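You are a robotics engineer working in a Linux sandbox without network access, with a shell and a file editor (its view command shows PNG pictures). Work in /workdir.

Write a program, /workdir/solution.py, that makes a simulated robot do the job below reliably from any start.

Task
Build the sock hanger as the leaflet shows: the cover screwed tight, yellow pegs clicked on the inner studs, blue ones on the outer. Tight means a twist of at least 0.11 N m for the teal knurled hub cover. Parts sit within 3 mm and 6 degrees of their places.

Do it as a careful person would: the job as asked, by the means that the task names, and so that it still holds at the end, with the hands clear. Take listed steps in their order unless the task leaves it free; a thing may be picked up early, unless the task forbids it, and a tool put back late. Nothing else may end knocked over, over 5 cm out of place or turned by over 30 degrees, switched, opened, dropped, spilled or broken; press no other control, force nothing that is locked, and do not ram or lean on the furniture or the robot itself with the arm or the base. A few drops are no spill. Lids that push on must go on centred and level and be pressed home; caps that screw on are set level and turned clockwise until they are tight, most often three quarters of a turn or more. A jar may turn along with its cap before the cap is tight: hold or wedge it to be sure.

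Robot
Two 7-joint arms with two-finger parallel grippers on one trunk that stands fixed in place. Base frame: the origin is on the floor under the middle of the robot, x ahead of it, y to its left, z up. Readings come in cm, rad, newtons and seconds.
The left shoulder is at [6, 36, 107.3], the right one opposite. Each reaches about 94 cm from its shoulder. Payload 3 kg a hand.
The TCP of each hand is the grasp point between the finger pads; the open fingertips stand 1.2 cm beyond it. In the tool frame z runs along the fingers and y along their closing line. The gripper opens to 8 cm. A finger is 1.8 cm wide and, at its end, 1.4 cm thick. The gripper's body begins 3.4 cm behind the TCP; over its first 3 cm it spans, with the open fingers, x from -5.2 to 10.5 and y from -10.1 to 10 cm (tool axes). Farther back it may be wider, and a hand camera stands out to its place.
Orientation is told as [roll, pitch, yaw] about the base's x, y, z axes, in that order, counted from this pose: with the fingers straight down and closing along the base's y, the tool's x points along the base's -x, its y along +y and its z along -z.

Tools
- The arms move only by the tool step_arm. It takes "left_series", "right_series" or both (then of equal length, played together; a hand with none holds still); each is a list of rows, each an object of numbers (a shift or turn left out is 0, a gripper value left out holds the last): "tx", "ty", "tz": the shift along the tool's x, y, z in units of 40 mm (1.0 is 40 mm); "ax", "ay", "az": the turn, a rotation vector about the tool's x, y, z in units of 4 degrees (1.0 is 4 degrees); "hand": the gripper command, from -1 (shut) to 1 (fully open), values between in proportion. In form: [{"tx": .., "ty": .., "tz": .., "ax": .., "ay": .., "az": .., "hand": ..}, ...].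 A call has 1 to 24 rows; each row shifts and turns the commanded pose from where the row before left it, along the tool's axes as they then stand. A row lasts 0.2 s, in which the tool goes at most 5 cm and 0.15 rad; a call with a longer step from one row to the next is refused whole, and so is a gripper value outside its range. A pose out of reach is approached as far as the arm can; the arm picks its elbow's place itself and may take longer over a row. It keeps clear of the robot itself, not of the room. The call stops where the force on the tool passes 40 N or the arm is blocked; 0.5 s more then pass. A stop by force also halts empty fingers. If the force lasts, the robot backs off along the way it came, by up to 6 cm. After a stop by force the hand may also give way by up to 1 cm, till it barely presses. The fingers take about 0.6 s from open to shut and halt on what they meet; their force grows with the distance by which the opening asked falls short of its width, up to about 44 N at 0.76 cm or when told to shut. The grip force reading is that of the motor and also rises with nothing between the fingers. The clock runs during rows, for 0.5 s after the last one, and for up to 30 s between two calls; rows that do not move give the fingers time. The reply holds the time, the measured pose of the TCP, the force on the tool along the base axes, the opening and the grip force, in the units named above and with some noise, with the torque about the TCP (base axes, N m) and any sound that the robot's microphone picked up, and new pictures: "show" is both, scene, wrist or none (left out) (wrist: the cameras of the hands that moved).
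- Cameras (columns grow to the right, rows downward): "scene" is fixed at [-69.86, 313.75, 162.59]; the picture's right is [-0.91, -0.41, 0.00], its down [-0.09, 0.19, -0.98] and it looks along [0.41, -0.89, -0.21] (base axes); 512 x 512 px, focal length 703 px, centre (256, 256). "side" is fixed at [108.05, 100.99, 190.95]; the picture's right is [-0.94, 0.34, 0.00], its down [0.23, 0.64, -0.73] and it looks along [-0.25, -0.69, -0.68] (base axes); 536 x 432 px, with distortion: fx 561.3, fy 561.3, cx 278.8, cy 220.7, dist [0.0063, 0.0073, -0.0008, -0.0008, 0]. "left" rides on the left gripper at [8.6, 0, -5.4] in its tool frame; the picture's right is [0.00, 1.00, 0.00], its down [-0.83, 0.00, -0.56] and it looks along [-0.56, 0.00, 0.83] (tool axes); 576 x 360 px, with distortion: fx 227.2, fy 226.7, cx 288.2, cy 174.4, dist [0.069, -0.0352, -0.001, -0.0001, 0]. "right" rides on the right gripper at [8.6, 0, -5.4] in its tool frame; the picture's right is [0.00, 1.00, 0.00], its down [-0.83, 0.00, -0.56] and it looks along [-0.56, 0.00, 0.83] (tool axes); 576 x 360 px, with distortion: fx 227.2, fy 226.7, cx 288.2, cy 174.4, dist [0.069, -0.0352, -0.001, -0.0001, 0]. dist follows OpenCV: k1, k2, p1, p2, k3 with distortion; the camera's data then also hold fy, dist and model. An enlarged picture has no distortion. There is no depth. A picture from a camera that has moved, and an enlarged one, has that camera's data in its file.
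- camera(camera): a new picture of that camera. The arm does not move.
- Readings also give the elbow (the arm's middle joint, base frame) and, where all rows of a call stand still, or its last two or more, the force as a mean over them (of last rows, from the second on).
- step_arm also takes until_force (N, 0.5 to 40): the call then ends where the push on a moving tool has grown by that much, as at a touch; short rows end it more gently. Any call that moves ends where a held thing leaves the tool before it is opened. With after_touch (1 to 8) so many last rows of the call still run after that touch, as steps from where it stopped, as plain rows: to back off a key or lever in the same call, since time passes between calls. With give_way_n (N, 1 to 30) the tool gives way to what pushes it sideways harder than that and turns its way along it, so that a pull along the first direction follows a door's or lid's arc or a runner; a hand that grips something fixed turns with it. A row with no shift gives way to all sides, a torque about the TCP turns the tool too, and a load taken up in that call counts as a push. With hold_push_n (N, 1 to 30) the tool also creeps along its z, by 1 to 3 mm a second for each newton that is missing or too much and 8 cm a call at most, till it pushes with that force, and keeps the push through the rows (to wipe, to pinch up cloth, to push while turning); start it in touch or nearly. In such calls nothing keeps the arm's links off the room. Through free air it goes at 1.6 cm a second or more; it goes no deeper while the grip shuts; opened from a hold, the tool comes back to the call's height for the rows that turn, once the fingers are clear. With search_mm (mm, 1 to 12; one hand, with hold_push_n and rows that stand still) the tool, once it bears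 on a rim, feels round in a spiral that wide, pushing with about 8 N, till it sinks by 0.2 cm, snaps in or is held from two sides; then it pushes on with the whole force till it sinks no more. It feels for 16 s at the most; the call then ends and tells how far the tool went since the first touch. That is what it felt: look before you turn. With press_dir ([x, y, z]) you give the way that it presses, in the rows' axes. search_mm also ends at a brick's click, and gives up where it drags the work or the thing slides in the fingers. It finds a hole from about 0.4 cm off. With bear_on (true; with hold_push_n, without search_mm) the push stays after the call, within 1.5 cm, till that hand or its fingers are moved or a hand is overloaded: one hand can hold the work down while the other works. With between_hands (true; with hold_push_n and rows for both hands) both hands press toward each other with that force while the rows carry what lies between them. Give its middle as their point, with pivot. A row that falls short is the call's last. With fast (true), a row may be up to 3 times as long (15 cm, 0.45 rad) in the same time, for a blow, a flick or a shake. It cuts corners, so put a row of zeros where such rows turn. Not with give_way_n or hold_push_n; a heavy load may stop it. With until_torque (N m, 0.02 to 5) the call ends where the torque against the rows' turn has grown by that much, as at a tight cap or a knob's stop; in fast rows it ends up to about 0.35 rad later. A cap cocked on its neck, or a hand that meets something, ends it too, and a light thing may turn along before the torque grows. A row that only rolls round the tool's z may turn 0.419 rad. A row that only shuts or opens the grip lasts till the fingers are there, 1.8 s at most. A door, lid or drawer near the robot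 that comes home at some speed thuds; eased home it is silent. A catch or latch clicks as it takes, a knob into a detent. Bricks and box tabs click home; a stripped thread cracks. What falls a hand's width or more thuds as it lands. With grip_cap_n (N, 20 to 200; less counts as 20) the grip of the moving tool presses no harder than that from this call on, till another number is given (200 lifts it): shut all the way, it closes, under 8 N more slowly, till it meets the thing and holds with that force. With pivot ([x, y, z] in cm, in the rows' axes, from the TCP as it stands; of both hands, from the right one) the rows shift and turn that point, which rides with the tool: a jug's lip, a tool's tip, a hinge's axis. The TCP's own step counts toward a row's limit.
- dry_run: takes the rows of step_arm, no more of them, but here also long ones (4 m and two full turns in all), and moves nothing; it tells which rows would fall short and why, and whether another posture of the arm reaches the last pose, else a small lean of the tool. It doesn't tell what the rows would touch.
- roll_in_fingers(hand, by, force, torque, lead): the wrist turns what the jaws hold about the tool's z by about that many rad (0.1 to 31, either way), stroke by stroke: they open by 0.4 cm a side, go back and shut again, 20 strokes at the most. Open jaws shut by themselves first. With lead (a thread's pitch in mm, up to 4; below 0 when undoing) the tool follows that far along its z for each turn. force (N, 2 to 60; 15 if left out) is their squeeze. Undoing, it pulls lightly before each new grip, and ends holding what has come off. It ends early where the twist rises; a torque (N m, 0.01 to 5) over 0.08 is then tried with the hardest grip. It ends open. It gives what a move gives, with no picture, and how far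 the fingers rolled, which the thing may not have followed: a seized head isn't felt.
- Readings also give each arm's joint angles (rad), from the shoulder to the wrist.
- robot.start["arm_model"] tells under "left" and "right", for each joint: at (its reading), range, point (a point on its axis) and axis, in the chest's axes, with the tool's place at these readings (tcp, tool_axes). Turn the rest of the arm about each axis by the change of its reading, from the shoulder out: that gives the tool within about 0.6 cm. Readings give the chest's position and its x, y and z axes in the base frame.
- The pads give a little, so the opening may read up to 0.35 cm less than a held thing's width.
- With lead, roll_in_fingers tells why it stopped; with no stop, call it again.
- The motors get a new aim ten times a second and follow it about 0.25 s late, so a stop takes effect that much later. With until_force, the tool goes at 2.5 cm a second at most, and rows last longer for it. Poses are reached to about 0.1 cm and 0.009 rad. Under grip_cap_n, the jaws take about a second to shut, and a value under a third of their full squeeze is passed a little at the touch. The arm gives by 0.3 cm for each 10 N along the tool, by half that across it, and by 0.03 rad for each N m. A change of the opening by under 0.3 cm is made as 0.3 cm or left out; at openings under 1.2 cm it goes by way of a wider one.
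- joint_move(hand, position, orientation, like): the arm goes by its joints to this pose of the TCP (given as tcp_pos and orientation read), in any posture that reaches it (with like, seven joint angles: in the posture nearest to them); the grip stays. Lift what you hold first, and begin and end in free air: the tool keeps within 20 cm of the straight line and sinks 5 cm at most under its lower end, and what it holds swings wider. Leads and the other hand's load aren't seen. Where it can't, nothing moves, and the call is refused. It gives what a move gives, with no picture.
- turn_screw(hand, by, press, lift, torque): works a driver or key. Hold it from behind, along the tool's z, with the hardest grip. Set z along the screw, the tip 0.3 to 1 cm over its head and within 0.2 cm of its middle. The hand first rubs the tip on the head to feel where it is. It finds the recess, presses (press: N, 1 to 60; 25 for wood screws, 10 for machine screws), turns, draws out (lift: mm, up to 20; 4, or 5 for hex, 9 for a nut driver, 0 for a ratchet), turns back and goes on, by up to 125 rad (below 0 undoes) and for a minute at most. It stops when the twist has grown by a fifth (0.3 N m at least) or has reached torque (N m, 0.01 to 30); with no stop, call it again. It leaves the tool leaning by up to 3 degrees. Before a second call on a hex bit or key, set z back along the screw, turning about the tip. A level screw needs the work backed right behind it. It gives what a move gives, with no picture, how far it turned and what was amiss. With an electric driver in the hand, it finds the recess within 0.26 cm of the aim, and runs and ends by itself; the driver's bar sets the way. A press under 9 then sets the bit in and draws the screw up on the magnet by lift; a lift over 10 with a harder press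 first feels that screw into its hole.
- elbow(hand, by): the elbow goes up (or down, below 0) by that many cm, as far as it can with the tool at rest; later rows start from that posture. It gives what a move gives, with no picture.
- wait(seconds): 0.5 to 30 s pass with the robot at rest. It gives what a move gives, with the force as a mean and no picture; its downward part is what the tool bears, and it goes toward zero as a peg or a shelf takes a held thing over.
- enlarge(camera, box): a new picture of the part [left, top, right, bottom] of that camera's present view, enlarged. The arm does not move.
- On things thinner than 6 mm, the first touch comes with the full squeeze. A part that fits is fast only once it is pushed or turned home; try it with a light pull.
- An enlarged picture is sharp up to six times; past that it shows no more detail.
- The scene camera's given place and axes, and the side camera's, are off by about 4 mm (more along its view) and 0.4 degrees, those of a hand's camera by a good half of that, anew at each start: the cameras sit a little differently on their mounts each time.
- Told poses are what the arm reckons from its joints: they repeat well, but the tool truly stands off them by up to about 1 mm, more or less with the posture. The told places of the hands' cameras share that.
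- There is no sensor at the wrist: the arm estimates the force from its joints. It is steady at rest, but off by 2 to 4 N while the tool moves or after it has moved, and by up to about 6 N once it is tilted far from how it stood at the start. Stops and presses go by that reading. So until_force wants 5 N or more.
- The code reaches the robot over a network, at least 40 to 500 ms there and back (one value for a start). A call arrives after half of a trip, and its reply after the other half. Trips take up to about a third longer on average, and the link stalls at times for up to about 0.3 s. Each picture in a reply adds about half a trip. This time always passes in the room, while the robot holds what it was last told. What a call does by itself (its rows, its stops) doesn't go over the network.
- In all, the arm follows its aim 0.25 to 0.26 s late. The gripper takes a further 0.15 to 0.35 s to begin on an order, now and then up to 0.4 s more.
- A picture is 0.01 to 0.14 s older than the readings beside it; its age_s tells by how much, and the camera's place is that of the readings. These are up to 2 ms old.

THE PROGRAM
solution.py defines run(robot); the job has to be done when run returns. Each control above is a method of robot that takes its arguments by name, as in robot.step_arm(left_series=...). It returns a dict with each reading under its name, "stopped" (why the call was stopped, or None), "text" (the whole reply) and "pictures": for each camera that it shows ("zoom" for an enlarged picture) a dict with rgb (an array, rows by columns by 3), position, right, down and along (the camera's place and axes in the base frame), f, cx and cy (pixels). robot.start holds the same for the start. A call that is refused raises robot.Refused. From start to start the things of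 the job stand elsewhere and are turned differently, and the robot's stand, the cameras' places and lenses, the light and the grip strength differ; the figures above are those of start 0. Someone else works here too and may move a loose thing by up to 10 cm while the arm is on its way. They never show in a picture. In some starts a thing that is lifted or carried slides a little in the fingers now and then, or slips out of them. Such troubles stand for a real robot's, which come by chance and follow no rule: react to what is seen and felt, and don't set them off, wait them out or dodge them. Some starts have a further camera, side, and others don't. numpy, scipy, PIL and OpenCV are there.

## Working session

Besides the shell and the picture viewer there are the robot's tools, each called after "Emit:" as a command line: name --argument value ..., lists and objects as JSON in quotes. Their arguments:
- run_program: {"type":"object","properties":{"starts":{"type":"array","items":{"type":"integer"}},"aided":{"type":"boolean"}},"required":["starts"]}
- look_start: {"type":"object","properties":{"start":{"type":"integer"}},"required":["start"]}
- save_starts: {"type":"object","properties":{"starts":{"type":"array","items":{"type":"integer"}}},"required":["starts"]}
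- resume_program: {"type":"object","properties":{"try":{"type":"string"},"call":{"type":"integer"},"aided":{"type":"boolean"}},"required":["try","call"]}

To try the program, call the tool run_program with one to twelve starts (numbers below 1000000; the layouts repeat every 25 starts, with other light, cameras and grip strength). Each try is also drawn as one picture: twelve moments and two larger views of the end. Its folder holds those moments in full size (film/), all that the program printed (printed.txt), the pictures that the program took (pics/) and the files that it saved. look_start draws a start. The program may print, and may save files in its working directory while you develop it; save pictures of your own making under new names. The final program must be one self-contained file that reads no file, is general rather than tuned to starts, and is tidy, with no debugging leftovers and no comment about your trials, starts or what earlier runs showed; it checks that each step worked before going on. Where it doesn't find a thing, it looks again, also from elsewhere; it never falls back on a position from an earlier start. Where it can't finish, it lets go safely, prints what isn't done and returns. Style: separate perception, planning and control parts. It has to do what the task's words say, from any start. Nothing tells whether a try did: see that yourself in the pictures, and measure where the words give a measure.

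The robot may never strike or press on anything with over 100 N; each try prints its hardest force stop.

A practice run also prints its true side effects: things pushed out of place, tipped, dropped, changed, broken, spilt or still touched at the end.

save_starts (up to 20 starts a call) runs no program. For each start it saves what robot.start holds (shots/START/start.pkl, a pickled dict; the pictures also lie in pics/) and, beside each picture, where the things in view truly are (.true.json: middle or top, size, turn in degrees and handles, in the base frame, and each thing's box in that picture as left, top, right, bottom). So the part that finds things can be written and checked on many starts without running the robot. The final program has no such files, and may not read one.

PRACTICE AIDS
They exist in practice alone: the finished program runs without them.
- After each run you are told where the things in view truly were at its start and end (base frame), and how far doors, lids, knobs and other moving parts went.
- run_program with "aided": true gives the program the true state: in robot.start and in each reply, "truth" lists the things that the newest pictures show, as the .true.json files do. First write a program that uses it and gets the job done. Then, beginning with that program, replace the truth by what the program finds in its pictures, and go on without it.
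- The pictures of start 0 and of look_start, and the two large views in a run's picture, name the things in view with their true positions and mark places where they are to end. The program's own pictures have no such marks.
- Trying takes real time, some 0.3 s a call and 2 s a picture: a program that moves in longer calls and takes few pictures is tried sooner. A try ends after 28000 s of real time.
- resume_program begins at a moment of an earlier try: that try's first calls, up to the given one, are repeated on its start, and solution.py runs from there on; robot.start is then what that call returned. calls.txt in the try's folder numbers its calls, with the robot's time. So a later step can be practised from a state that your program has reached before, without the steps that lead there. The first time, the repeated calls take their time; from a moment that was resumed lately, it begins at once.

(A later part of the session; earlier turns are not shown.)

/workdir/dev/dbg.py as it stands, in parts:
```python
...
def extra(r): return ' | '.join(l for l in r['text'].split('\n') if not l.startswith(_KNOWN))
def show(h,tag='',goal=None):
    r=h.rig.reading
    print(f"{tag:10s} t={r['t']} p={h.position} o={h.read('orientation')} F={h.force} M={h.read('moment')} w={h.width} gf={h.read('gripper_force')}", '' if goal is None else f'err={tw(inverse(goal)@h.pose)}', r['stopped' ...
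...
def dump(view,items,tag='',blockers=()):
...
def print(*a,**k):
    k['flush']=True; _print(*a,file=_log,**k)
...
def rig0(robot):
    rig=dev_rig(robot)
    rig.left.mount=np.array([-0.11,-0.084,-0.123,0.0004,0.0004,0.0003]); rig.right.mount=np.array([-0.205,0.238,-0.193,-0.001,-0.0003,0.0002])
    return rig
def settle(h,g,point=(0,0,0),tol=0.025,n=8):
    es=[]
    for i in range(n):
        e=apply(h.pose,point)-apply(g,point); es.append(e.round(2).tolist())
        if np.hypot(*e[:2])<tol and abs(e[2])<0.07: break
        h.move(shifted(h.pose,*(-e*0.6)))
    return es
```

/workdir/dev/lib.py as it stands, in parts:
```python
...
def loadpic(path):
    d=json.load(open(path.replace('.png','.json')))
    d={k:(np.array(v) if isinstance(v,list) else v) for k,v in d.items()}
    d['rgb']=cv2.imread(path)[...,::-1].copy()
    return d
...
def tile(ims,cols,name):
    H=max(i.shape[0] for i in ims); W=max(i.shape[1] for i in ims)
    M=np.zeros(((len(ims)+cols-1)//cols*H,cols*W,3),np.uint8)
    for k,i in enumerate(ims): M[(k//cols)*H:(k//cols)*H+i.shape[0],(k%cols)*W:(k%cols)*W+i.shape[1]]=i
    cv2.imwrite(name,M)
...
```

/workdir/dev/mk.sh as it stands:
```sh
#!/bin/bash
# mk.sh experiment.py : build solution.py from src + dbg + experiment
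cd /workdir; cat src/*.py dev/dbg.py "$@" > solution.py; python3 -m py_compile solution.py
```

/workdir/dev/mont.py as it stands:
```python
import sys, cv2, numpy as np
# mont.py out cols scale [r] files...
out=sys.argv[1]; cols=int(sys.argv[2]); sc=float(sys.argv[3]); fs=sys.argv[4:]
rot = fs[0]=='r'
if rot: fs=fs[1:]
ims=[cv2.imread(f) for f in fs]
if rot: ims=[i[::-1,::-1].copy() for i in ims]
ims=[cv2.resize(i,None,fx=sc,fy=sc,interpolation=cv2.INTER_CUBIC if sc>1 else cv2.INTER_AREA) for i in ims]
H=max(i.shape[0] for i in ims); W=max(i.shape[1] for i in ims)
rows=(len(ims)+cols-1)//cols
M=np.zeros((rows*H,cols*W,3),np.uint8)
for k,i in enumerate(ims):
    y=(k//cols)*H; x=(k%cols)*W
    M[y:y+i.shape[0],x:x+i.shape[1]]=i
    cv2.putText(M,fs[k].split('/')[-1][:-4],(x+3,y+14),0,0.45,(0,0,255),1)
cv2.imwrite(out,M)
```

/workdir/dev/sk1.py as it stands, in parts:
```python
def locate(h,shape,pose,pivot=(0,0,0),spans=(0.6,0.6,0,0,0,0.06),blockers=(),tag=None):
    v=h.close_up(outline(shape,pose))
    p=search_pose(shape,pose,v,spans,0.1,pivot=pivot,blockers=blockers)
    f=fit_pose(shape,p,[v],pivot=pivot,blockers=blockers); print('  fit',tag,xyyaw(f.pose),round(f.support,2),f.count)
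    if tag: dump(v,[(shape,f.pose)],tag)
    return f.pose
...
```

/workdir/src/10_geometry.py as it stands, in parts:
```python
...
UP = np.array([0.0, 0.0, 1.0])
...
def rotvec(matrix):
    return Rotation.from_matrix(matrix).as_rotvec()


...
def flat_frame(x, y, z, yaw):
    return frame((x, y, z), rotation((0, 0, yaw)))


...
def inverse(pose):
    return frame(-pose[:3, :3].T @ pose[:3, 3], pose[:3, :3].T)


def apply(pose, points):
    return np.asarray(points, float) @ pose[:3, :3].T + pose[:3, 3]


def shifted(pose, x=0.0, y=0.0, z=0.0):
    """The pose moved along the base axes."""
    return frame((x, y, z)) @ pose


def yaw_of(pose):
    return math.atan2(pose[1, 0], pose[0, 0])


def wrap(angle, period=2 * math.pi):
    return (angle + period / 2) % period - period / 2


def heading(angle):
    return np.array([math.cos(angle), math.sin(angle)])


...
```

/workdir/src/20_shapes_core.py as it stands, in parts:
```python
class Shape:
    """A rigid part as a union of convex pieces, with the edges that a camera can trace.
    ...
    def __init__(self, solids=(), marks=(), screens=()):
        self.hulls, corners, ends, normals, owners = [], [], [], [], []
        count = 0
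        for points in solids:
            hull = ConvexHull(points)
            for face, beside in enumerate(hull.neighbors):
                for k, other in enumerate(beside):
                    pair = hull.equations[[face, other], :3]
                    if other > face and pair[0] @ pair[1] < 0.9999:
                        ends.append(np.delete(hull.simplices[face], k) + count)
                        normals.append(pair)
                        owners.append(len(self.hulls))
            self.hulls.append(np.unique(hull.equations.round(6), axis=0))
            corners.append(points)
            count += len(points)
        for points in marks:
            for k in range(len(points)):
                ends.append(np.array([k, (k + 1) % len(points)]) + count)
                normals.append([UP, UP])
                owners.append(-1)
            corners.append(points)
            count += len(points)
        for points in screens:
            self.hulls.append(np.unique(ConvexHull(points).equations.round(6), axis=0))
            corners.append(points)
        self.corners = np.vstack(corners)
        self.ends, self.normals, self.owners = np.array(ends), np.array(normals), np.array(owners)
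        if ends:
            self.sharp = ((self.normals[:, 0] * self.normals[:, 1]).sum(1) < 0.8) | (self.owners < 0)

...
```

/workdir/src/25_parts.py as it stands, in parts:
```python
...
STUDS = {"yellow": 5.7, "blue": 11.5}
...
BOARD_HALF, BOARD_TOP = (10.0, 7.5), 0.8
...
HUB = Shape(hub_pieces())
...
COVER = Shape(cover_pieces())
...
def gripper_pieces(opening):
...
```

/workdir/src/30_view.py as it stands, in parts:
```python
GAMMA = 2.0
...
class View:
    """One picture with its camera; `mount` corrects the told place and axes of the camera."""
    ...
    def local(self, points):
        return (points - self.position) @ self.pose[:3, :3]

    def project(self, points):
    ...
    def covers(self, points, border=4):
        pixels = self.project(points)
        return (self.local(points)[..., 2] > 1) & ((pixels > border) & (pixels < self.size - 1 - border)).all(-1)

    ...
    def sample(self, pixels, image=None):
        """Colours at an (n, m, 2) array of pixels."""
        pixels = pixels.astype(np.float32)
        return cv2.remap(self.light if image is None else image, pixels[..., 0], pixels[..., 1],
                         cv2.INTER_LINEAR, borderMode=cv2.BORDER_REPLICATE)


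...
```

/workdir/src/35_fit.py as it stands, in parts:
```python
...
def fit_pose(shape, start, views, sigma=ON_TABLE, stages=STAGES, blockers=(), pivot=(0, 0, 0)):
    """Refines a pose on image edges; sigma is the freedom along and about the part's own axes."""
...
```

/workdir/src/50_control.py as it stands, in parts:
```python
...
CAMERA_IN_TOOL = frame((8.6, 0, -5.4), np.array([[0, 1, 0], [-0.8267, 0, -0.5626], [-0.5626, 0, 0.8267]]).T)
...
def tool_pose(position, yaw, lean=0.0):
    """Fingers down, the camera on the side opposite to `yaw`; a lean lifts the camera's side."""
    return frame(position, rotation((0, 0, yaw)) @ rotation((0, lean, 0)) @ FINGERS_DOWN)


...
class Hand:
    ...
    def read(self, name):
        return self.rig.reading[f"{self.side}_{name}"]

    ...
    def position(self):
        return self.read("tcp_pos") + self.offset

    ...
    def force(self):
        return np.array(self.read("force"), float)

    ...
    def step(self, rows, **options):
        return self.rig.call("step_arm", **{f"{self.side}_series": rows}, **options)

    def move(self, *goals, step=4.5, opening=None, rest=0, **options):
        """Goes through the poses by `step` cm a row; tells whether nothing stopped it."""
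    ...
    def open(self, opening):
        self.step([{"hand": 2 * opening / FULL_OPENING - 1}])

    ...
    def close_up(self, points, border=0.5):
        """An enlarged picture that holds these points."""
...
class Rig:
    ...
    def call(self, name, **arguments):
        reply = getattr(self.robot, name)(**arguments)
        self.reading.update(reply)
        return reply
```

View /tmp/m.png

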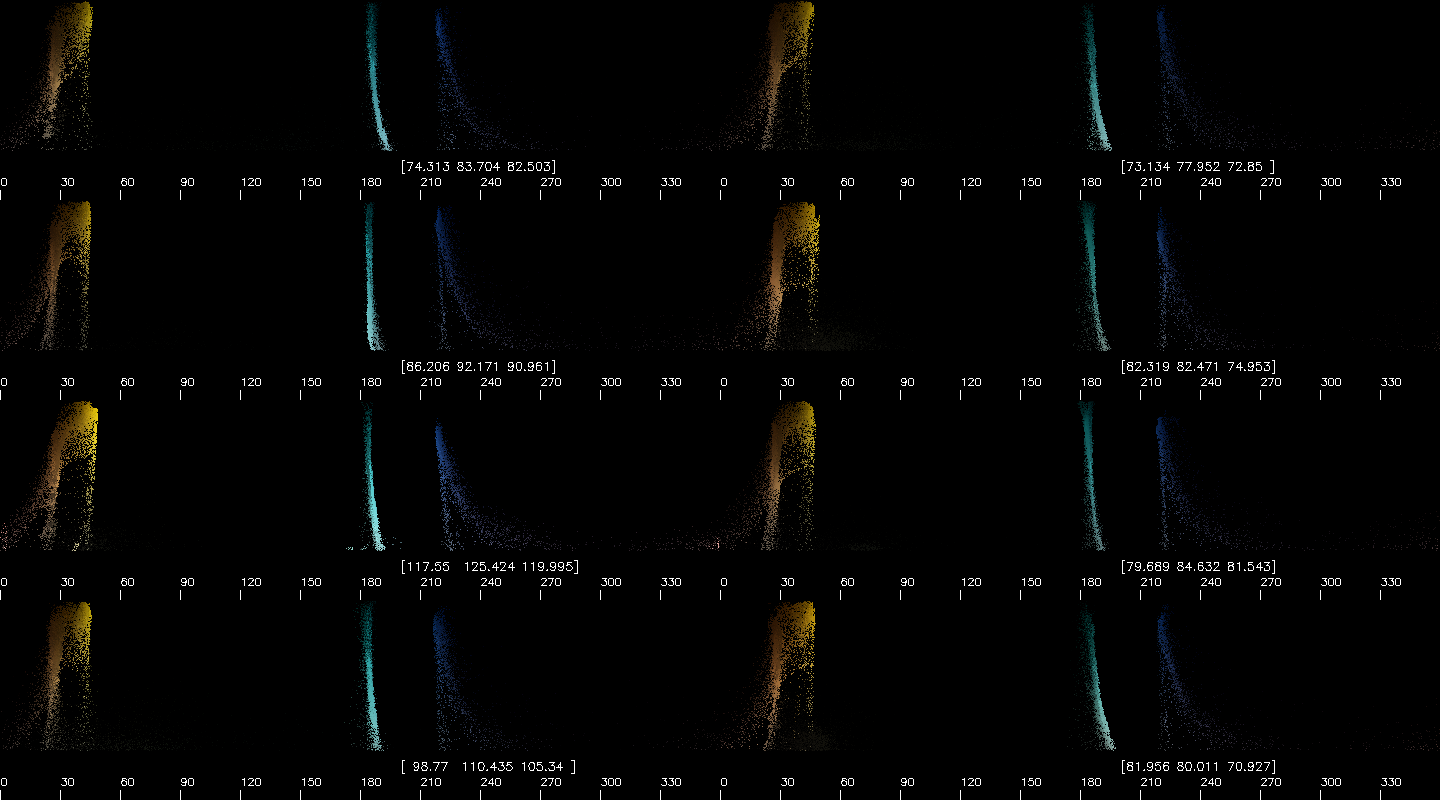

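```bash
cd /workdir && cat > src/40_survey.py <<'E'
HUES = {"wood": (12, 34, 0.5), "yellow": (36, 62, 0.5), "teal": (168, 203, 0.25), "blue": (208, 245, 0.4)}


def colour_layers(view):
    """Pictures of where each of the parts' colours shows, balanced on the grey of the table."""
    rgb = 255 * view.light ** (1 / GAMMA)
    pale = np.ptp(rgb, axis=2) < 0.3 * rgb.max(2)
    grey = np.median(rgb[pale & (rgb.max(2) > 35)], axis=0) if pale.mean() > 0.1 else np.full(3, 90.0)
    hue, saturation, value = cv2.split(cv2.cvtColor((rgb / grey).astype(np.float32), cv2.COLOR_RGB2HSV))
    layers = {name: (hue > low) & (hue < high) & (saturation > least) & (value > 0.15)
              for name, (low, high, least) in HUES.items()}
    layers["grey"] = (saturation < 0.13) & (value > 0.4)
    layers["white"] = np.log(np.clip((rgb / grey).min(2), 0.6, 4.0))
    layers["open"] = np.ones(hue.shape, np.uint8)
    for shape, pose in view.blockers:
        for piece in shape.pieces:
            points = apply(pose, piece)
            if (view.local(points)[:, 2] > 0.5).all():
                cv2.fillConvexPoly(layers["open"], cv2.convexHull(view.project(points).astype(np.int32)), 0)
    layers["open"] = cv2.erode(layers["open"], np.ones((13, 13), np.uint8))
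    return {name: layer.astype(np.float32) for name, layer in layers.items()}


class Survey:
    """Pictures from above, merged into maps of the table top."""

    CORNER, CELL, SIZE = np.array([42.0, -62.0]), 0.2, (320, 620)

    def __init__(self, views, table=None):
        self.views = views
        self.layers = [colour_layers(view) for view in views]
        self.grid = self.place(np.indices(self.SIZE).transpose(1, 2, 0))
        self.table = self.measure_table() if table is None else table

    def place(self, cells):
        return self.CORNER + self.CELL * np.asarray(cells, float)

    def disc(self, diameter):
        return cv2.getStructuringElement(cv2.MORPH_ELLIPSE, (int(diameter / self.CELL) | 1,) * 2)

    def stack(self, name, z, stride=1):
        """One layer of every picture laid on the level z, and where each picture shows that level."""
        grid = self.grid[::stride, ::stride]
        points = np.dstack([grid, np.full(grid.shape[:2], z)])
        values, seen = [], []
        for view, layers in zip(self.views, self.layers):
            pixels = view.project(points)
            values.append(view.sample(pixels, layers[name]))
            seen.append(view.sample(pixels, layers["open"]) * view.covers(points))
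        return np.array(values), np.array(seen, np.float32)

    def merged(self, name, height):
        """The layer at a height over the table; pictures from straight above count most."""
        values, seen = self.stack(name, self.table + height)
        for weight, view in zip(seen, self.views):
            slant = ((self.grid - view.position[:2]) ** 2).sum(2) / (view.position[2] - self.table) ** 2
            weight /= (1 + slant) ** 4
        return (values * seen).sum(0) / (seen.sum(0) + 1e-6)

    def measure_table(self):
        """The level at which the teal parts of all pictures fall on each other."""
        def agreement(z):
            values, seen = self.stack("teal", z + 0.7, stride=2)
            shared = (values * seen).sum(0)
            return (shared ** 2 - ((values * seen) ** 2).sum(0)).sum() / ((shared * (seen.sum(0) - 1)).sum() + 1)

        coarse = max(np.arange(62.0, 88.0), key=agreement)
        return max(coarse + np.arange(-0.8, 0.9, 0.2), key=agreement)

    def blobs(self, mask):
        """The points of each connected patch, the largest first."""
        count, labels = cv2.connectedComponents(mask.astype(np.uint8))
        return sorted((self.grid[labels == k] for k in range(1, count)), key=len, reverse=True)

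    def table_top(self):
        """The outline of the table, as far as the pictures show it."""
        grey = (self.merged("grey", 0) > 0.6).astype(np.uint8)
        return hull_of(self.blobs(cv2.morphologyEx(grey, cv2.MORPH_OPEN, self.disc(4)))[0])

    def discs(self):
        """The teal discs as (centre, radius, direction of a hook or None)."""
        teal = (self.merged("teal", 0.6) > 0.5).astype(np.uint8)
        depth = cv2.distanceTransform(cv2.morphologyEx(teal, cv2.MORPH_CLOSE, self.disc(2.4)), cv2.DIST_L2, 5) * self.CELL
        discs = []
        while depth.max() > 3.0:
            radius = float(depth.max())
            peak = self.place(np.unravel_index(depth.argmax(), depth.shape))
            near = np.linalg.norm(self.grid - peak, axis=2) < radius + 1
            centre = self.grid[near & (depth > radius - 0.5)].mean(0)
            depth[near] = 0
            angles = np.radians(np.arange(0, 360, 2.0))
            rays = centre + np.stack([np.cos(angles), np.sin(angles)], 1)[:, None] * np.arange(5.8, 8.0, 0.2)[:, None]
            along = self.at(teal, rays).mean(1)
            rod = np.maximum(along - np.maximum(np.roll(along, 7), np.roll(along, -7)), 0) ** 4
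            hook = float(np.angle(rod @ np.exp(1j * angles))) if rod.max() > 0.1 else None
            discs.append((centre, radius, hook))
        return discs

    def at(self, layer, points):
        cells = np.clip(((points - self.CORNER) / self.CELL).round().astype(int), 0, np.array(self.SIZE) - 1)
        return layer[cells[..., 0], cells[..., 1]]

    def bars(self, spared=()):
        """White bars of an arm's size as (middle, direction), the clearest first; `spared` outlines are left out."""
        white = self.merged("white", 1.2)
        ridge = np.clip(cv2.morphologyEx(white, cv2.MORPH_TOPHAT, self.disc(3.4)) / 0.45, 0, 1).astype(np.float32)
        for outline in spared:
            cv2.fillConvexPoly(ridge, ((outline - self.CORNER) / self.CELL).round().astype(np.int32)[:, ::-1], 0)
        u, v = (np.indices((75, 75)) - 37) * self.CELL
        angles = np.radians(np.arange(0, 180, 3.0))
        scores = []
        for angle in angles:
            along, across = np.abs(u * math.cos(angle) + v * math.sin(angle)), np.abs(v * math.cos(angle) - u * math.sin(angle))
            core, flank = (along < 6.9) & (across < 0.6), (along < 6.9) & (across > 1.1) & (across < 1.7)
            scores.append(cv2.filter2D(ridge, -1, (core / core.sum() - 0.7 * flank / flank.sum()).astype(np.float32)))
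        scores, bars = np.array(scores), []
        while scores.max() > 0.5 and len(bars) < 12:
            k, *cell = np.unravel_index(scores.argmax(), scores.shape)
            middle, angle = self.place(cell), angles[k]
            bars.append((middle, angle, scores.max()))
            offset = self.grid - middle
            taken = (np.abs(offset @ heading(angle)) < 9) & (np.abs(offset @ heading(angle + math.pi / 2)) < 1.2)
            for j in np.flatnonzero(np.abs(wrap(angles - angle, math.pi)) < 0.35):
                scores[j][taken] = 0
        return bars

    def board(self):
        """The pose of the wooden board that the pegs stand on, or None."""
        values, seen = self.stack("wood", self.table + BOARD_TOP)
        wood = cv2.morphologyEx(((values * seen).max(0) > 0.6).astype(np.uint8), cv2.MORPH_OPEN, self.disc(0.8))
        outline = self.table_top()
        for points in self.blobs(cv2.morphologyEx(wood, cv2.MORPH_CLOSE, self.disc(2.4))):
            centre, size, angle = cv2.minAreaRect(points.astype(np.float32))
            if min(size) > 1.5 * BOARD_HALF[1] and max(size) < 2.6 * BOARD_HALF[0] and depth_in(outline, centre) > 0:
                return flat_frame(*centre, self.table, math.radians(angle + 90 * (size[0] < size[1])))
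        return None

    def uprights(self, colour):
        """The places where a peg of this colour stands."""
        stacks = [self.stack(colour, self.table + height) for height in (2.2, 3.0, 3.8, 4.6, 5.4, 6.0)]
        filled, seen = sum(v * s for v, s in stacks), sum(s for v, s in stacks)
        score = cv2.GaussianBlur(filled.sum(0) / np.maximum(seen.sum(0), 12), (0, 0), 1.5)
        places = []
        while score.max() > 0.55:
            peak = self.place(np.unravel_index(score.argmax(), score.shape))
            near = np.linalg.norm(self.grid - peak, axis=2) < 2.8
            places.append((self.grid[near & (score > 0.85 * score.max())].mean(0), score.max()))
            score[near] = 0
        return places


E
python3 - <<'E'
s=open('/workdir/src/20_shapes_core.py').read()
s=s.replace("        self.hulls, corners,","        self.pieces = list(solids) + list(screens)\n        self.hulls, corners,")
open('/workdir/src/20_shapes_core.py','w').write(s)
s=open('/workdir/src/10_geometry.py').read()
s=s.rstrip('\n')+'''


def hull_of(points):
    """The convex outline of points seen from above."""
    return cv2.convexHull(np.ascontiguousarray(np.asarray(points)[:, :2], np.float32))[:, 0]


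def depth_in(outline, point):
    """How far a point lies inside a convex outline (negative outside)."""
    return cv2.pointPolygonTest(outline, (float(point[0]), float(point[1])), True)


'''
open('/workdir/src/10_geometry.py','w').write(s)
E
cat >> dev/lib.py <<'E'
def tw(p): return np.concatenate([p[:3,3],np.degrees(rotvec(p[:3,:3]))])
def xyyaw(p): return np.array([*p[:3,3],np.degrees(yaw_of(p))])
def hand_view(path,width=8,mount=np.zeros(6)):
    v=View(loadpic(path),mount); v.tool=v.told@inverse(CAMERA_IN_TOOL); v.blockers=[(Shape(screens=gripper_pieces(width)),v.tool)]; return v
E
cat > /tmp/t5.py <<'E'
exec(open('dev/lib.py').read())
import time
ims=[]
for d in sorted(glob.glob('runs/012_*')):
    t=time.time()
    vs=[hand_view(d+f'/pics/{n}.png') for n in ('005_left','007_right','000_left','000_right')]
    S=Survey(vs[:2]); 
    S=Survey(vs,S.table)
    top=S.table_top(); D=S.discs(); B=S.bars(); bd=S.board()
    print(d,round(S.table,1),top.min(0),top.max(0),[(c.round(1),round(r,1),h and round(math.degrees(h))) for c,r,h in D],None if bd is None else xyyaw(bd))
    print('   ',[(m.round(1).tolist(),round(math.degrees(a))-180,round(float(s),2)) for m,a,s in B])
    for c in STUDS: print('   ',[(m.round(1).tolist(),round(float(s),2)) for m,s in S.uprights(c)])
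    print(time.time()-t)
    im=np.dstack([S.merged('blue',3)+S.merged('teal',.6),S.merged('teal',.6)+S.merged('yellow',3),S.merged('wood',.8)+S.merged('yellow',3)])*150+(S.merged('white',1.2)[...,None]+0.5)*100
    im=np.clip(im,0,255).astype(np.uint8); cv2.polylines(im,[((top-S.CORNER)/S.CELL).astype(np.int32)[:,::-1]],True,(0,0,255))
    ims.append(im[::-1,::-1].copy())
tile(ims,2,'/tmp/m.png')
E
python3 /tmp/t5.py
```

```text
runs/012_start101 74.2 [ 50.8 -62. ] [105.8  61.8] [(array([68.5, -0.5]), 5.0, 19), (array([ 60.8, -23.4]), 4.0, None)] [ 79.738 -19.843  74.2    89.236]
    [([74.6, 27.0], -93, 0.98), ([70.8, 32.4], -90, 0.97), ([66.6, 30.8], -87, 0.97), ([79.6, 32.0], -96, 0.97), ([58.0, 32.6], -93, 0.94), ([88.4, 17.2], -78, 0.93)]
    [([85.2, -22.0], 1.0), ([79.8, -27.0], 0.99), ([74.2, -11.9], 0.99), ([74.3, -21.9], 0.99), ([104.4, -52.5], 0.98), ([104.9, -46.3], 0.97), ([104.5, -49.3], 0.97), ([79.6, -17.0], 0.97), ([105.2, -55.7], 0.9), ([105.5, -43.3], 0.9), ([85.5, -17.2], 0.82), ([102.2, -47.4], 0.77), ([101.5, -50.7], 0.73), ([102.7, -44.6], 0.72), ([88.0, -19.4], 0.56)]
    [([79.9, -21.9], 0.95), ([85.4, -27.1], 0.94), ([79.9, -11.7], 0.92), ([74.4, -27.1], 0.91), ([85.5, -12.1], 0.83), ([74.3, -16.8], 0.76)]
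2.4369819164276123
runs/012_start103 74.4 [ 50.6 -62. ] [105.8  61.8] [(array([63.8, -0.1]), 5.0, 2), (array([ 59.9, -22.1]), 4.1, None)] [ 79.139 -21.851  74.4    69.775]
    [([74.6, 30.8], -90, 0.97), ([59.2, 22.8], -69, 0.97), ([71.4, 29.0], -93, 0.96), ([66.6, 26.2], -93, 0.96), ([85.2, 26.4], -75, 0.94), ([92.6, 24.8], -69, 0.9)]
    [([80.4, -19.8], 1.0), ([105.3, -43.6], 1.0), ([73.7, -22.5], 1.0), ([77.0, -13.4], 0.99), ([85.6, -21.7], 0.99), ([77.3, -29.3], 0.98), ([84.0, -26.5], 0.97), ([105.2, -40.4], 0.95), ([102.7, -42.7], 0.69), ([103.2, -39.3], 0.64), ([105.3, -47.2], 0.56)]
    [([87.5, -17.1], 0.93), ([75.4, -17.9], 0.9), ([82.3, -15.2], 0.9), ([72.0, -27.5], 0.88), ([82.6, -31.3], 0.82), ([79.0, -24.6], 0.79)]
2.33848237991333
runs/012_start104 73.4 [ 51.4 -62. ] [105.8  61.8] [(array([70.9, -6.8]), 5.1, 10), (array([ 63.3, -21.3]), 4.2, None)] [ 82.325 -27.682  73.4    82.073]
    [([81.4, 32.4], -87, 0.97), ([87.2, 21.0], -99, 0.96), ([64.8, 30.0], -93, 0.95), ([76.4, 25.8], -96, 0.95), ([70.8, 21.6], -90, 0.95), ([55.2, 26.4], -84, 0.82), ([42.0, -11.2], -90, 0.82), ([42.0, -2.2], -90, 0.57), ([42.0, -20.2], -90, 0.53)]
    [([76.5, -30.1], 1.0), ([81.4, -36.2], 1.0), ([82.9, -25.9], 1.0), ([87.6, -31.8], 0.99), ([88.3, -26.9], 0.98), ([78.0, -19.9], 0.97), ([104.7, -53.2], 0.75), ([105.0, -49.4], 0.74), ([104.7, -56.1], 0.73), ([89.6, -33.6], 0.71), ([79.8, -34.0], 0.69), ([104.9, -46.3], 0.66), ([102.8, -52.9], 0.65), ([105.1, -43.5], 0.61), ([102.3, -50.0], 0.57), ([90.4, -28.5], 0.56)]
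    [([75.9, -35.4], 0.96), ([87.0, -37.1], 0.95), ([77.5, -25.1], 0.95), ([82.2, -31.0], 0.93), ([83.8, -20.9], 0.92), ([88.6, -38.8], 0.69), ([88.8, -22.0], 0.61), ([84.7, -34.5], 0.57)]
2.220771551132202
runs/012_start105 74.2 [ 44.4 -62. ] [105.8  61.8] [(array([74.5, -1. ]), 4.9, 8), (array([ 60.3, -30. ]), 4.2, None)] [ 79.302 -21.678  74.2   128.66 ]
    [([57.4, 32.8], -87, 0.97), ([83.0, 30.2], -90, 0.96), ([76.4, 29.6], -93, 0.95), ([90.2, 23.4], -93, 0.94), ([71.6, 22.6], -93, 0.94), ([63.8, 24.6], -84, 0.92), ([105.8, 22.0], -180, 0.57)]
    [([105.2, -43.1], 0.99), ([85.4, -20.3], 0.99), ([70.5, -19.5], 0.99), ([77.0, -27.4], 0.95), ([105.1, -40.3], 0.92), ([78.2, -19.9], 0.86), ([82.3, -16.4], 0.84), ([84.5, -27.7], 0.79), ([105.2, -47.4], 0.74), ([102.6, -42.3], 0.69), ([103.2, -39.2], 0.67)]
    [([73.8, -23.3], 0.84), ([79.1, -12.5], 0.83), ([74.8, -15.8], 0.8), ([80.3, -31.3], 0.8), ([81.2, -23.7], 0.72), ([88.7, -24.1], 0.72)]
2.3768703937530518
runs/012_start108 73.2 [ 43.8 -62. ] [105.8  61.8] [(array([68.4,  7.7]), 5.0, -23), (array([ 65.2, -14.7]), 4.2, None)] [ 81.8 -31.   73.2  90. ]
    [([79.6, 33.4], -90, 0.97), ([85.0, 33.2], -111, 0.97), ([69.6, 26.8], -90, 0.97), ([74.4, 24.4], -87, 0.95), ([56.8, 23.0], -105, 0.87), ([62.8, 30.2], -84, 0.87), ([102.6, -4.6], -9, 0.53)]
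    [([76.3, -23.8], 0.99), ([76.4, -33.9], 0.99), ([82.0, -28.9], 0.99), ([105.1, -51.1], 0.96), ([105.1, -47.9], 0.92), ([82.0, -38.9], 0.91), ([87.3, -33.9], 0.9), ([105.4, -44.9], 0.9), ([87.4, -28.8], 0.88), ([105.3, -42.3], 0.84), ([102.8, -50.2], 0.7), ([102.9, -47.0], 0.66), ([103.8, -40.7], 0.6), ([102.9, -44.4], 0.6)]
    [([76.6, -38.7], 0.92), ([76.5, -28.9], 0.88), ([87.3, -23.9], 0.82), ([82.1, -33.8], 0.78), ([87.3, -38.8], 0.73), ([81.9, -23.9], 0.71)]
2.2701380252838135
runs/012_start111 73.8 [ 50.6 -62. ] [105.8  61.8] [(array([72. ,  3.9]), 5.0, -9), (array([ 62.1, -30.6]), 4.2, None)] [ 80.922 -26.3    73.8   121.329]
    [([82.2, 26.4], -72, 0.98), ([75.0, 29.2], -84, 0.97), ([89.8, 30.2], -99, 0.96), ([68.4, 23.4], -117, 0.93), ([57.6, 27.4], -84, 0.88), ([61.6, 20.0], -90, 0.82)]
    [([105.1, -49.2], 1.0), ([105.0, -52.0], 1.0), ([87.1, -25.1], 0.99), ([72.3, -22.4], 0.99), ([84.0, -21.1], 0.99), ([105.3, -44.8], 0.98), ([79.3, -24.0], 0.94), ([84.3, -32.3], 0.88), ([104.7, -42.5], 0.87), ([102.6, -49.1], 0.78), ([77.5, -31.1], 0.78), ([102.8, -46.0], 0.74), ([102.4, -43.2], 0.66), ([102.9, -40.9], 0.65)]
    [([81.5, -16.7], 0.82), ([89.1, -29.4], 0.77), ([77.0, -19.5], 0.75), ([80.3, -35.3], 0.72), ([82.0, -27.9], 0.6), ([75.0, -26.7], 0.58)]
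2.1982243061065674
runs/012_start115 74.0 [ 44.4 -62. ] [105.8  61.8] [(array([73.5,  7.2]), 5.0, -35), (array([ 65.8, -13.9]), 4.2, None)] [ 77.774 -32.152  74.     77.969]
    [([83.4, 27.4], -114, 0.96), ([76.6, 30.6], -87, 0.95), ([55.8, 26.8], -78, 0.95), ([70.8, 32.2], -99, 0.95), ([63.8, 23.0], -93, 0.93), ([90.6, 19.4], -90, 0.92), ([45.4, -15.4], -90, 0.56), ([102.6, 30.4], -174, 0.54)]
    [([78.8, -30.3], 1.0), ([74.3, -24.1], 1.0), ([72.2, -33.9], 0.99), ([105.1, -44.4], 0.99), ([104.6, -48.8], 0.98), ([83.1, -36.4], 0.98), ([76.6, -40.1], 0.98), ([105.2, -41.0], 0.96), ([104.8, -51.6], 0.96), ([84.1, -31.4], 0.92), ([102.6, -45.6], 0.78), ([105.3, -53.9], 0.71), ([102.7, -42.0], 0.71), ([101.9, -48.9], 0.7), ([80.9, -32.2], 0.58), ([102.2, -40.3], 0.56)]
    [([85.4, -26.4], 0.94), ([73.4, -29.1], 0.94), ([71.1, -38.9], 0.91), ([80.0, -25.3], 0.91), ([77.8, -35.3], 0.87), ([82.3, -41.4], 0.81)]
2.0354185104370117
runs/012_start121 73.8 [ 50.6 -62. ] [105.8  61.8] [(array([65.3,  3.6]), 5.0, 19), (array([ 63.2, -19.7]), 4.2, None)] [ 80.102 -19.97   73.8    91.909]
    [([60.4, 24.2], -99, 0.97), ([82.2, 26.2], -90, 0.97), ([75.2, 23.4], -99, 0.97), ([87.2, 30.8], -102, 0.96), ([69.0, 30.6], -90, 0.96), ([65.4, 26.4], -90, 0.96), ([42.2, -4.4], -90, 0.9), ([42.2, 4.6], -90, 0.71), ([94.8, -0.2], -99, 0.56), ([95.2, -5.8], -87, 0.52)]
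    [([74.6, -22.3], 0.99), ([105.0, -48.5], 0.99), ([80.2, -27.4], 0.99), ([74.4, -12.4], 0.98), ([105.0, -51.8], 0.98), ([85.6, -22.3], 0.98), ([79.9, -17.4], 0.97), ([105.2, -44.4], 0.96), ([105.2, -42.6], 0.9), ([85.8, -17.3], 0.85), ([102.7, -49.0], 0.78), ([102.7, -45.8], 0.74), ([102.5, -43.7], 0.66), ([105.1, -54.9], 0.64)]
    [([74.8, -27.4], 0.96), ([80.3, -22.4], 0.95), ([80.0, -12.2], 0.94), ([85.9, -27.3], 0.93), ([74.6, -17.3], 0.82), ([85.6, -12.1], 0.77)]
2.1076512336730957
```

View /tmp/m.png

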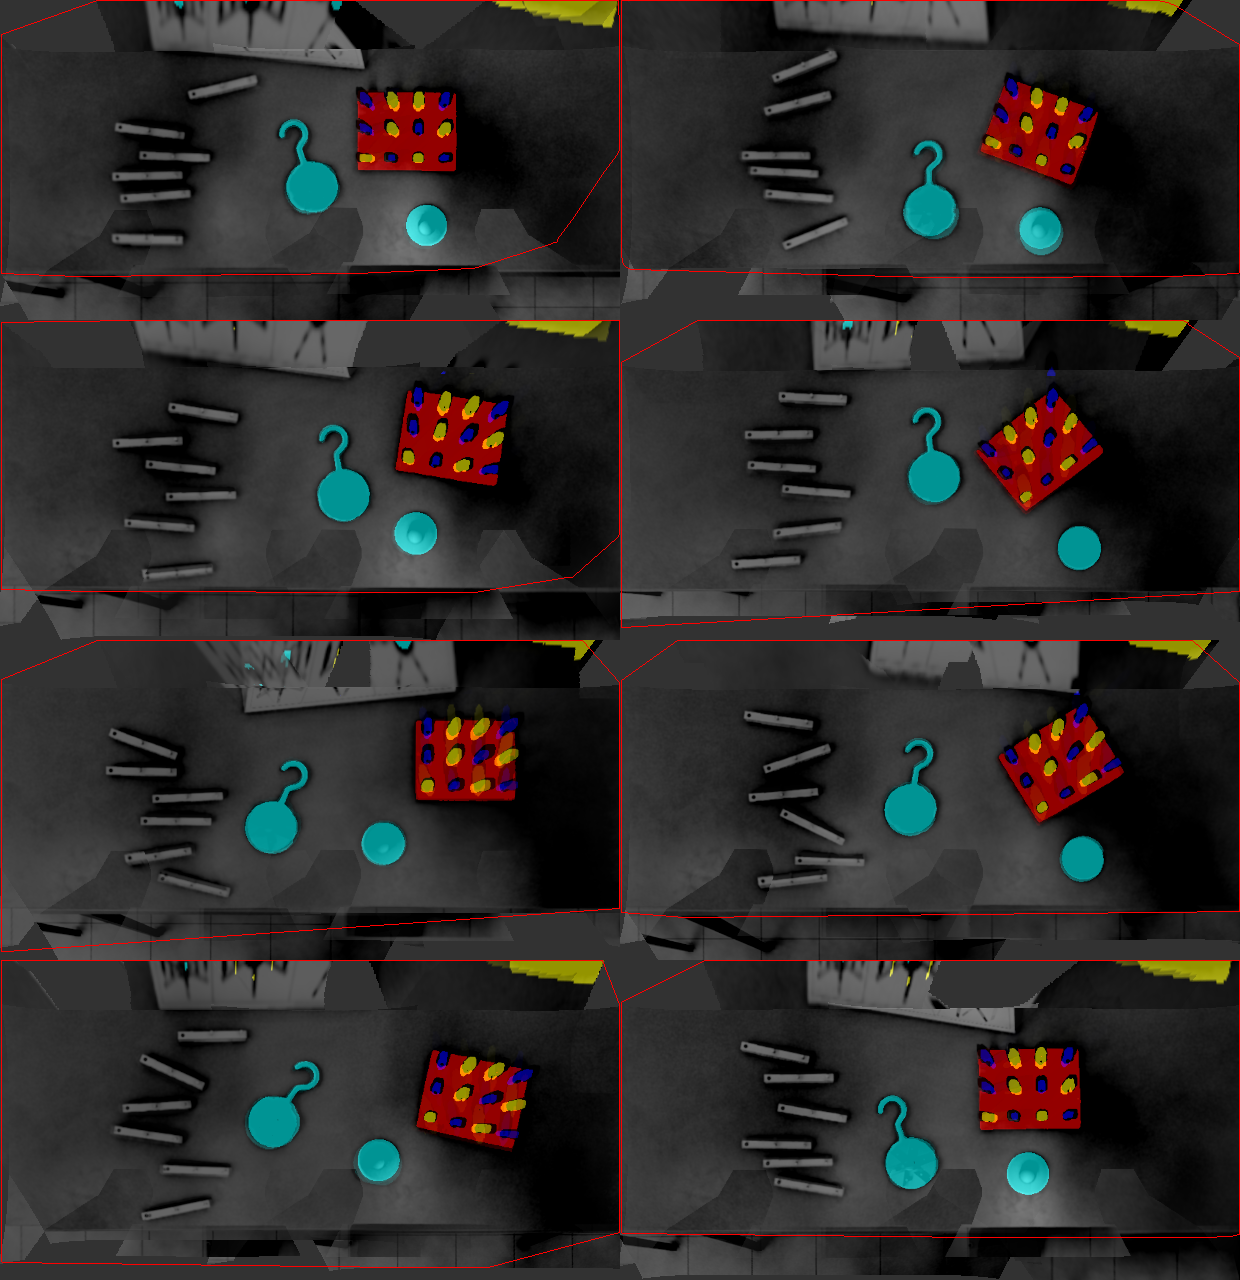

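```bash
cd /workdir && cat > /tmp/t6.py <<'E'
exec(open('dev/lib.py').read())
v=View(loadpic('start0/pics/000_side.png'))
def ray(u): d=v.pose[:3,:3]@np.append((np.array(u)-v.centre)/v.focal,1); return d
def ont(u,z=74): d=ray(u); return v.position+d*(z-v.position[2])/d[2]
f=ont((207,343)); b=ont((133,363)); print(f,b,ont((157,250)))
n=np.cross(f-b,UP); d=ray((107,277)); print(v.position+d*((f-v.position)@n)/(d@n))
im=cv2.imread('shots/0/pics/000_side.png')[120:400,50:300]
cv2.imwrite('/tmp/m.png',cv2.resize(im,None,fx=2.5,fy=2.5,interpolation=cv2.INTER_CUBIC))
E
python3 /tmp/t6.py
```

```text
[96.847 18.566 74.   ] [115.02   18.037  74.   ] [102.298 -17.534  74.   ]
[114.828  18.043 105.059]
```

View /tmp/m.png

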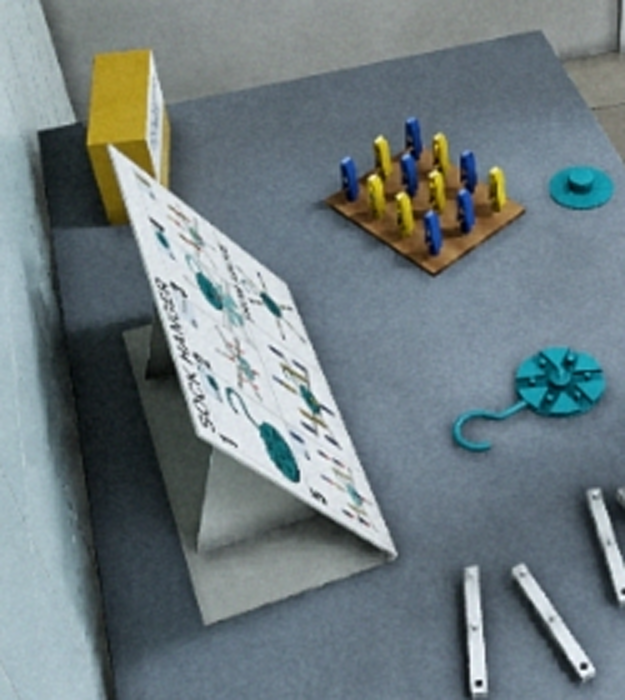

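```bash
cd /workdir && cat > dev/e7.py <<'E'
def run(robot):
    rig=rig0(robot); L,R=rig.left,rig.right
    hub=flat_frame(65.62,2.02,74,math.radians(-44.17)); cov=flat_frame(59.2,-28.6,74,0)
    for yaw in (1.5,0.0):
        R.move(tool_pose(apply(cov,(0,0,8))+np.append(2*heading(yaw),0),yaw),opening=4.6)
        cov=locate(R,COVER,cov,spans=(0.8,0.8,0,0,0,0),tag='cover')
    G=tool_pose(apply(cov,(0,0,1.8)),0)
    R.move(shifted(G,z=2),G,step=2); R.open(0); show(R,'shut',G); held=inverse(R.pose)@cov
    R.move(shifted(G,z=5),step=2)
    seat=flat_frame(*hub[:2,3],74+1.3,yaw_of(R.pose@held))
    R.move(shifted(seat,x=5,z=4)@inverse(held)); show(R,'over')
    v=R.close_up(np.vstack([outline(HUB,hub),apply(R.pose@held,[(0,0,0)])]),0)
    f=fit_pose(COVER,v.tool@held,[v],(0.3,0.3,0.3,0.01,0.01,0))
    h=fit_pose(HUB,hub,[v],(1,1,0.2,0,0,0.2),blockers=[(COVER,f.pose)]); dump(v,[(COVER,f.pose),(HUB,h.pose)],'held')
    print('held change',tw(inverse(v.tool@held)@f.pose),round(f.support,2),'hub',xyyaw(h.pose),round(h.support,2))
    held=inverse(v.tool)@f.pose; hub=h.pose
    def goal(z): return flat_frame(*hub[:2,3],hub[2,3]+z,yaw_of(R.pose@held))@inverse(held)
    def err(): return tw(inverse(hub)@R.pose@held)[:3]
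    R.move(goal(4),goal(3.1)); print(settle(R,goal(3.1),held[:3,3],tol=0.06,n=3))
    for i in range(9):
        R.step([dict(tz=(0.5 if i==0 else 0.25)/4),{}]); print(err(),R.force,R.read('moment'),extra(rig.reading))
        if R.force[2]>6: break
    R.step([dict(tz=-0.1/4),{}])
    r=rig.call('roll_in_fingers',hand='right',by=12.0,force=15,torque=0.18,lead=1.5); show(R,'roll'); print(err())
    R.move(shifted(R.pose,z=5),step=2)
    v=R.close_up(outline(HUB,hub)); dump(v,[],'after')
E
dev/mk.sh dev/sk1.py dev/e7.py
```

```text
(no output)
```

Emit:
resume_program --try "006_start0" --call 37

```text
start 0: the program ran to its end; ended at 139 s after 21 calls; force stops 0; side effects: none; picture: runs/013_start0/film.png
truly, at the start (base frame, cm): teal hanger hub middle [77.4, 3.6, 75.3], turned -72.0 degrees; white hanger arm middle [62.2, 22.3, 75.1], turned -91.0 degrees; white hanger arm middle [66.2, 24.1, 75.1], turned -82.0 degrees; white hanger arm middle [71.2, 25.5, 75.1], turned -82.0 degrees; white hanger arm middle [75.8, 24.6, 75.1], turned -97.0 degrees; white hanger arm middle [91.2, 29.2, 75.1], turned -103.0 degrees; white hanger arm middle [84.0, 30.8, 75.1], turned -79.0 degrees; teal knurled hub cover middle [59.2, -28.6, 75.0], turned -84.0 degrees; yellow hanger peg middle [70.8, -27.6, 78.0], turned -62.0 degrees; yellow hanger peg middle [82.7, -38.3, 78.0], turned -62.0 degrees; yellow hanger peg middle [75.5, -36.4, 78.0], turned -62.0 degrees; yellow hanger peg middle [78.0, -29.5, 78.0], turned -62.0 degrees; yellow hanger peg middle [82.8, -26.9, 78.0], turned -62.0 degrees; yellow hanger peg middle [85.2, -31.3, 78.0], turned -62.0 degrees; blue hanger peg middle [73.1, -32.0, 78.0], turned -62.0 degrees; blue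 hanger peg middle [77.8, -40.9, 78.0], turned -62.0 degrees
truly, at the end (base frame, cm): teal hanger hub middle [70.2, 3.1, 75.3], turned -75.0 degrees; white hanger arm middle [62.3, 22.5, 75.1], turned -90.0 degrees; white hanger arm middle [66.2, 24.1, 75.1], turned -82.0 degrees; white hanger arm middle [71.2, 25.5, 75.1], turned -82.0 degrees; white hanger arm middle [75.8, 24.6, 75.1], turned -97.0 degrees; white hanger arm middle [91.2, 29.2, 75.1], turned -103.0 degrees; white hanger arm middle [84.0, 30.8, 75.1], turned -79.0 degrees; teal knurled hub cover middle [65.8, 2.0, 76.8], turned -49.0 degrees; yellow hanger peg middle [70.8, -27.6, 78.0], turned -62.0 degrees; yellow hanger peg middle [82.7, -38.3, 78.0], turned -62.0 degrees; yellow hanger peg middle [75.5, -36.4, 78.0], turned -62.0 degrees; yellow hanger peg middle [78.0, -29.5, 78.0], turned -62.0 degrees; yellow hanger peg middle [82.8, -26.9, 78.0], turned -62.0 degrees; yellow hanger peg middle [85.2, -31.3, 78.0], turned -62.0 degrees; blue hanger peg middle [73.1, -32.0, 78.0], turned -62.0 degrees; blue hanger peg middle [77.8, -40.9, 78.0], turned -62.0 degrees
```

```bash
cd /workdir && d=$(ls -d runs/* | tail -1); cat $d/log.txt; tail -6 $d/calls.txt; python3 dev/mont.py /tmp/m.png 2 0.9 $d/ov*.jpg
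```

```text
  fit cover [ 59.156 -28.58   74.004  -2.159] 0.74 561
  fit cover [ 59.075 -28.551  74.012  -2.722] 0.61 558
shut       t=71.8 p=[ 59.024 -28.571  75.761] o=[-0.007, 0.002, -0.002] F=[-0.4  0.7  1.3] M=[-0.19, -0.09, 0.05] w=3.1 gf=43.4 err=[ 0.051 -0.02   0.051  0.418  0.176 -0.014]  
over       t=75.3 p=[70.714  1.979 81.111] o=[-0.007, -0.005, -0.004] F=[-0.7 -0.2 -0.1] M=[-0.02, -0.15, 0.14] w=3.1 gf=43.5   
held change [-0.052 -0.021  0.041 -0.057  0.037  0.   ] 0.77 hub [ 65.607   2.043  74.008 -44.129] 0.88
[[-0.05, 0.03, 0.05]]
[-0.049 -0.012  2.638] [-0.6  0.6  0.8] [0.02, -0.02, 0.16] 
[-0.035 -0.026  2.348] [-0.2  1.4  1.5] [-0.2, -0.08, 0.19] 
[-0.035 -0.012  2.128] [0.3 1.8 2.2] [-0.26, -0.07, 0.06] 
[-0.021  0.002  2.028] [-0.2  1.2  5.5] [-0.12, -0.07, 0.11] 
[-0.013  0.056  2.018] [0.2 1.  9.7] [-0.17, -0.03, 0.12] 
roll       t=137.2 p=[65.647  1.947 77.784] o=[0.0, 0.014, 0.564] F=[0.  1.6 0.8] M=[-0.18, -0.14, -0.02] w=4.82 gf=0.1   fingers rolled: 12.008 | strokes: 6
[ 0.075 -0.055  2.069]
53 81.3 s step_arm
54 82.4 s step_arm
55 83.5 s step_arm
56 137.2 s roll_in_fingers
57 138.5 s step_arm
58 138.8 s enlarge
```

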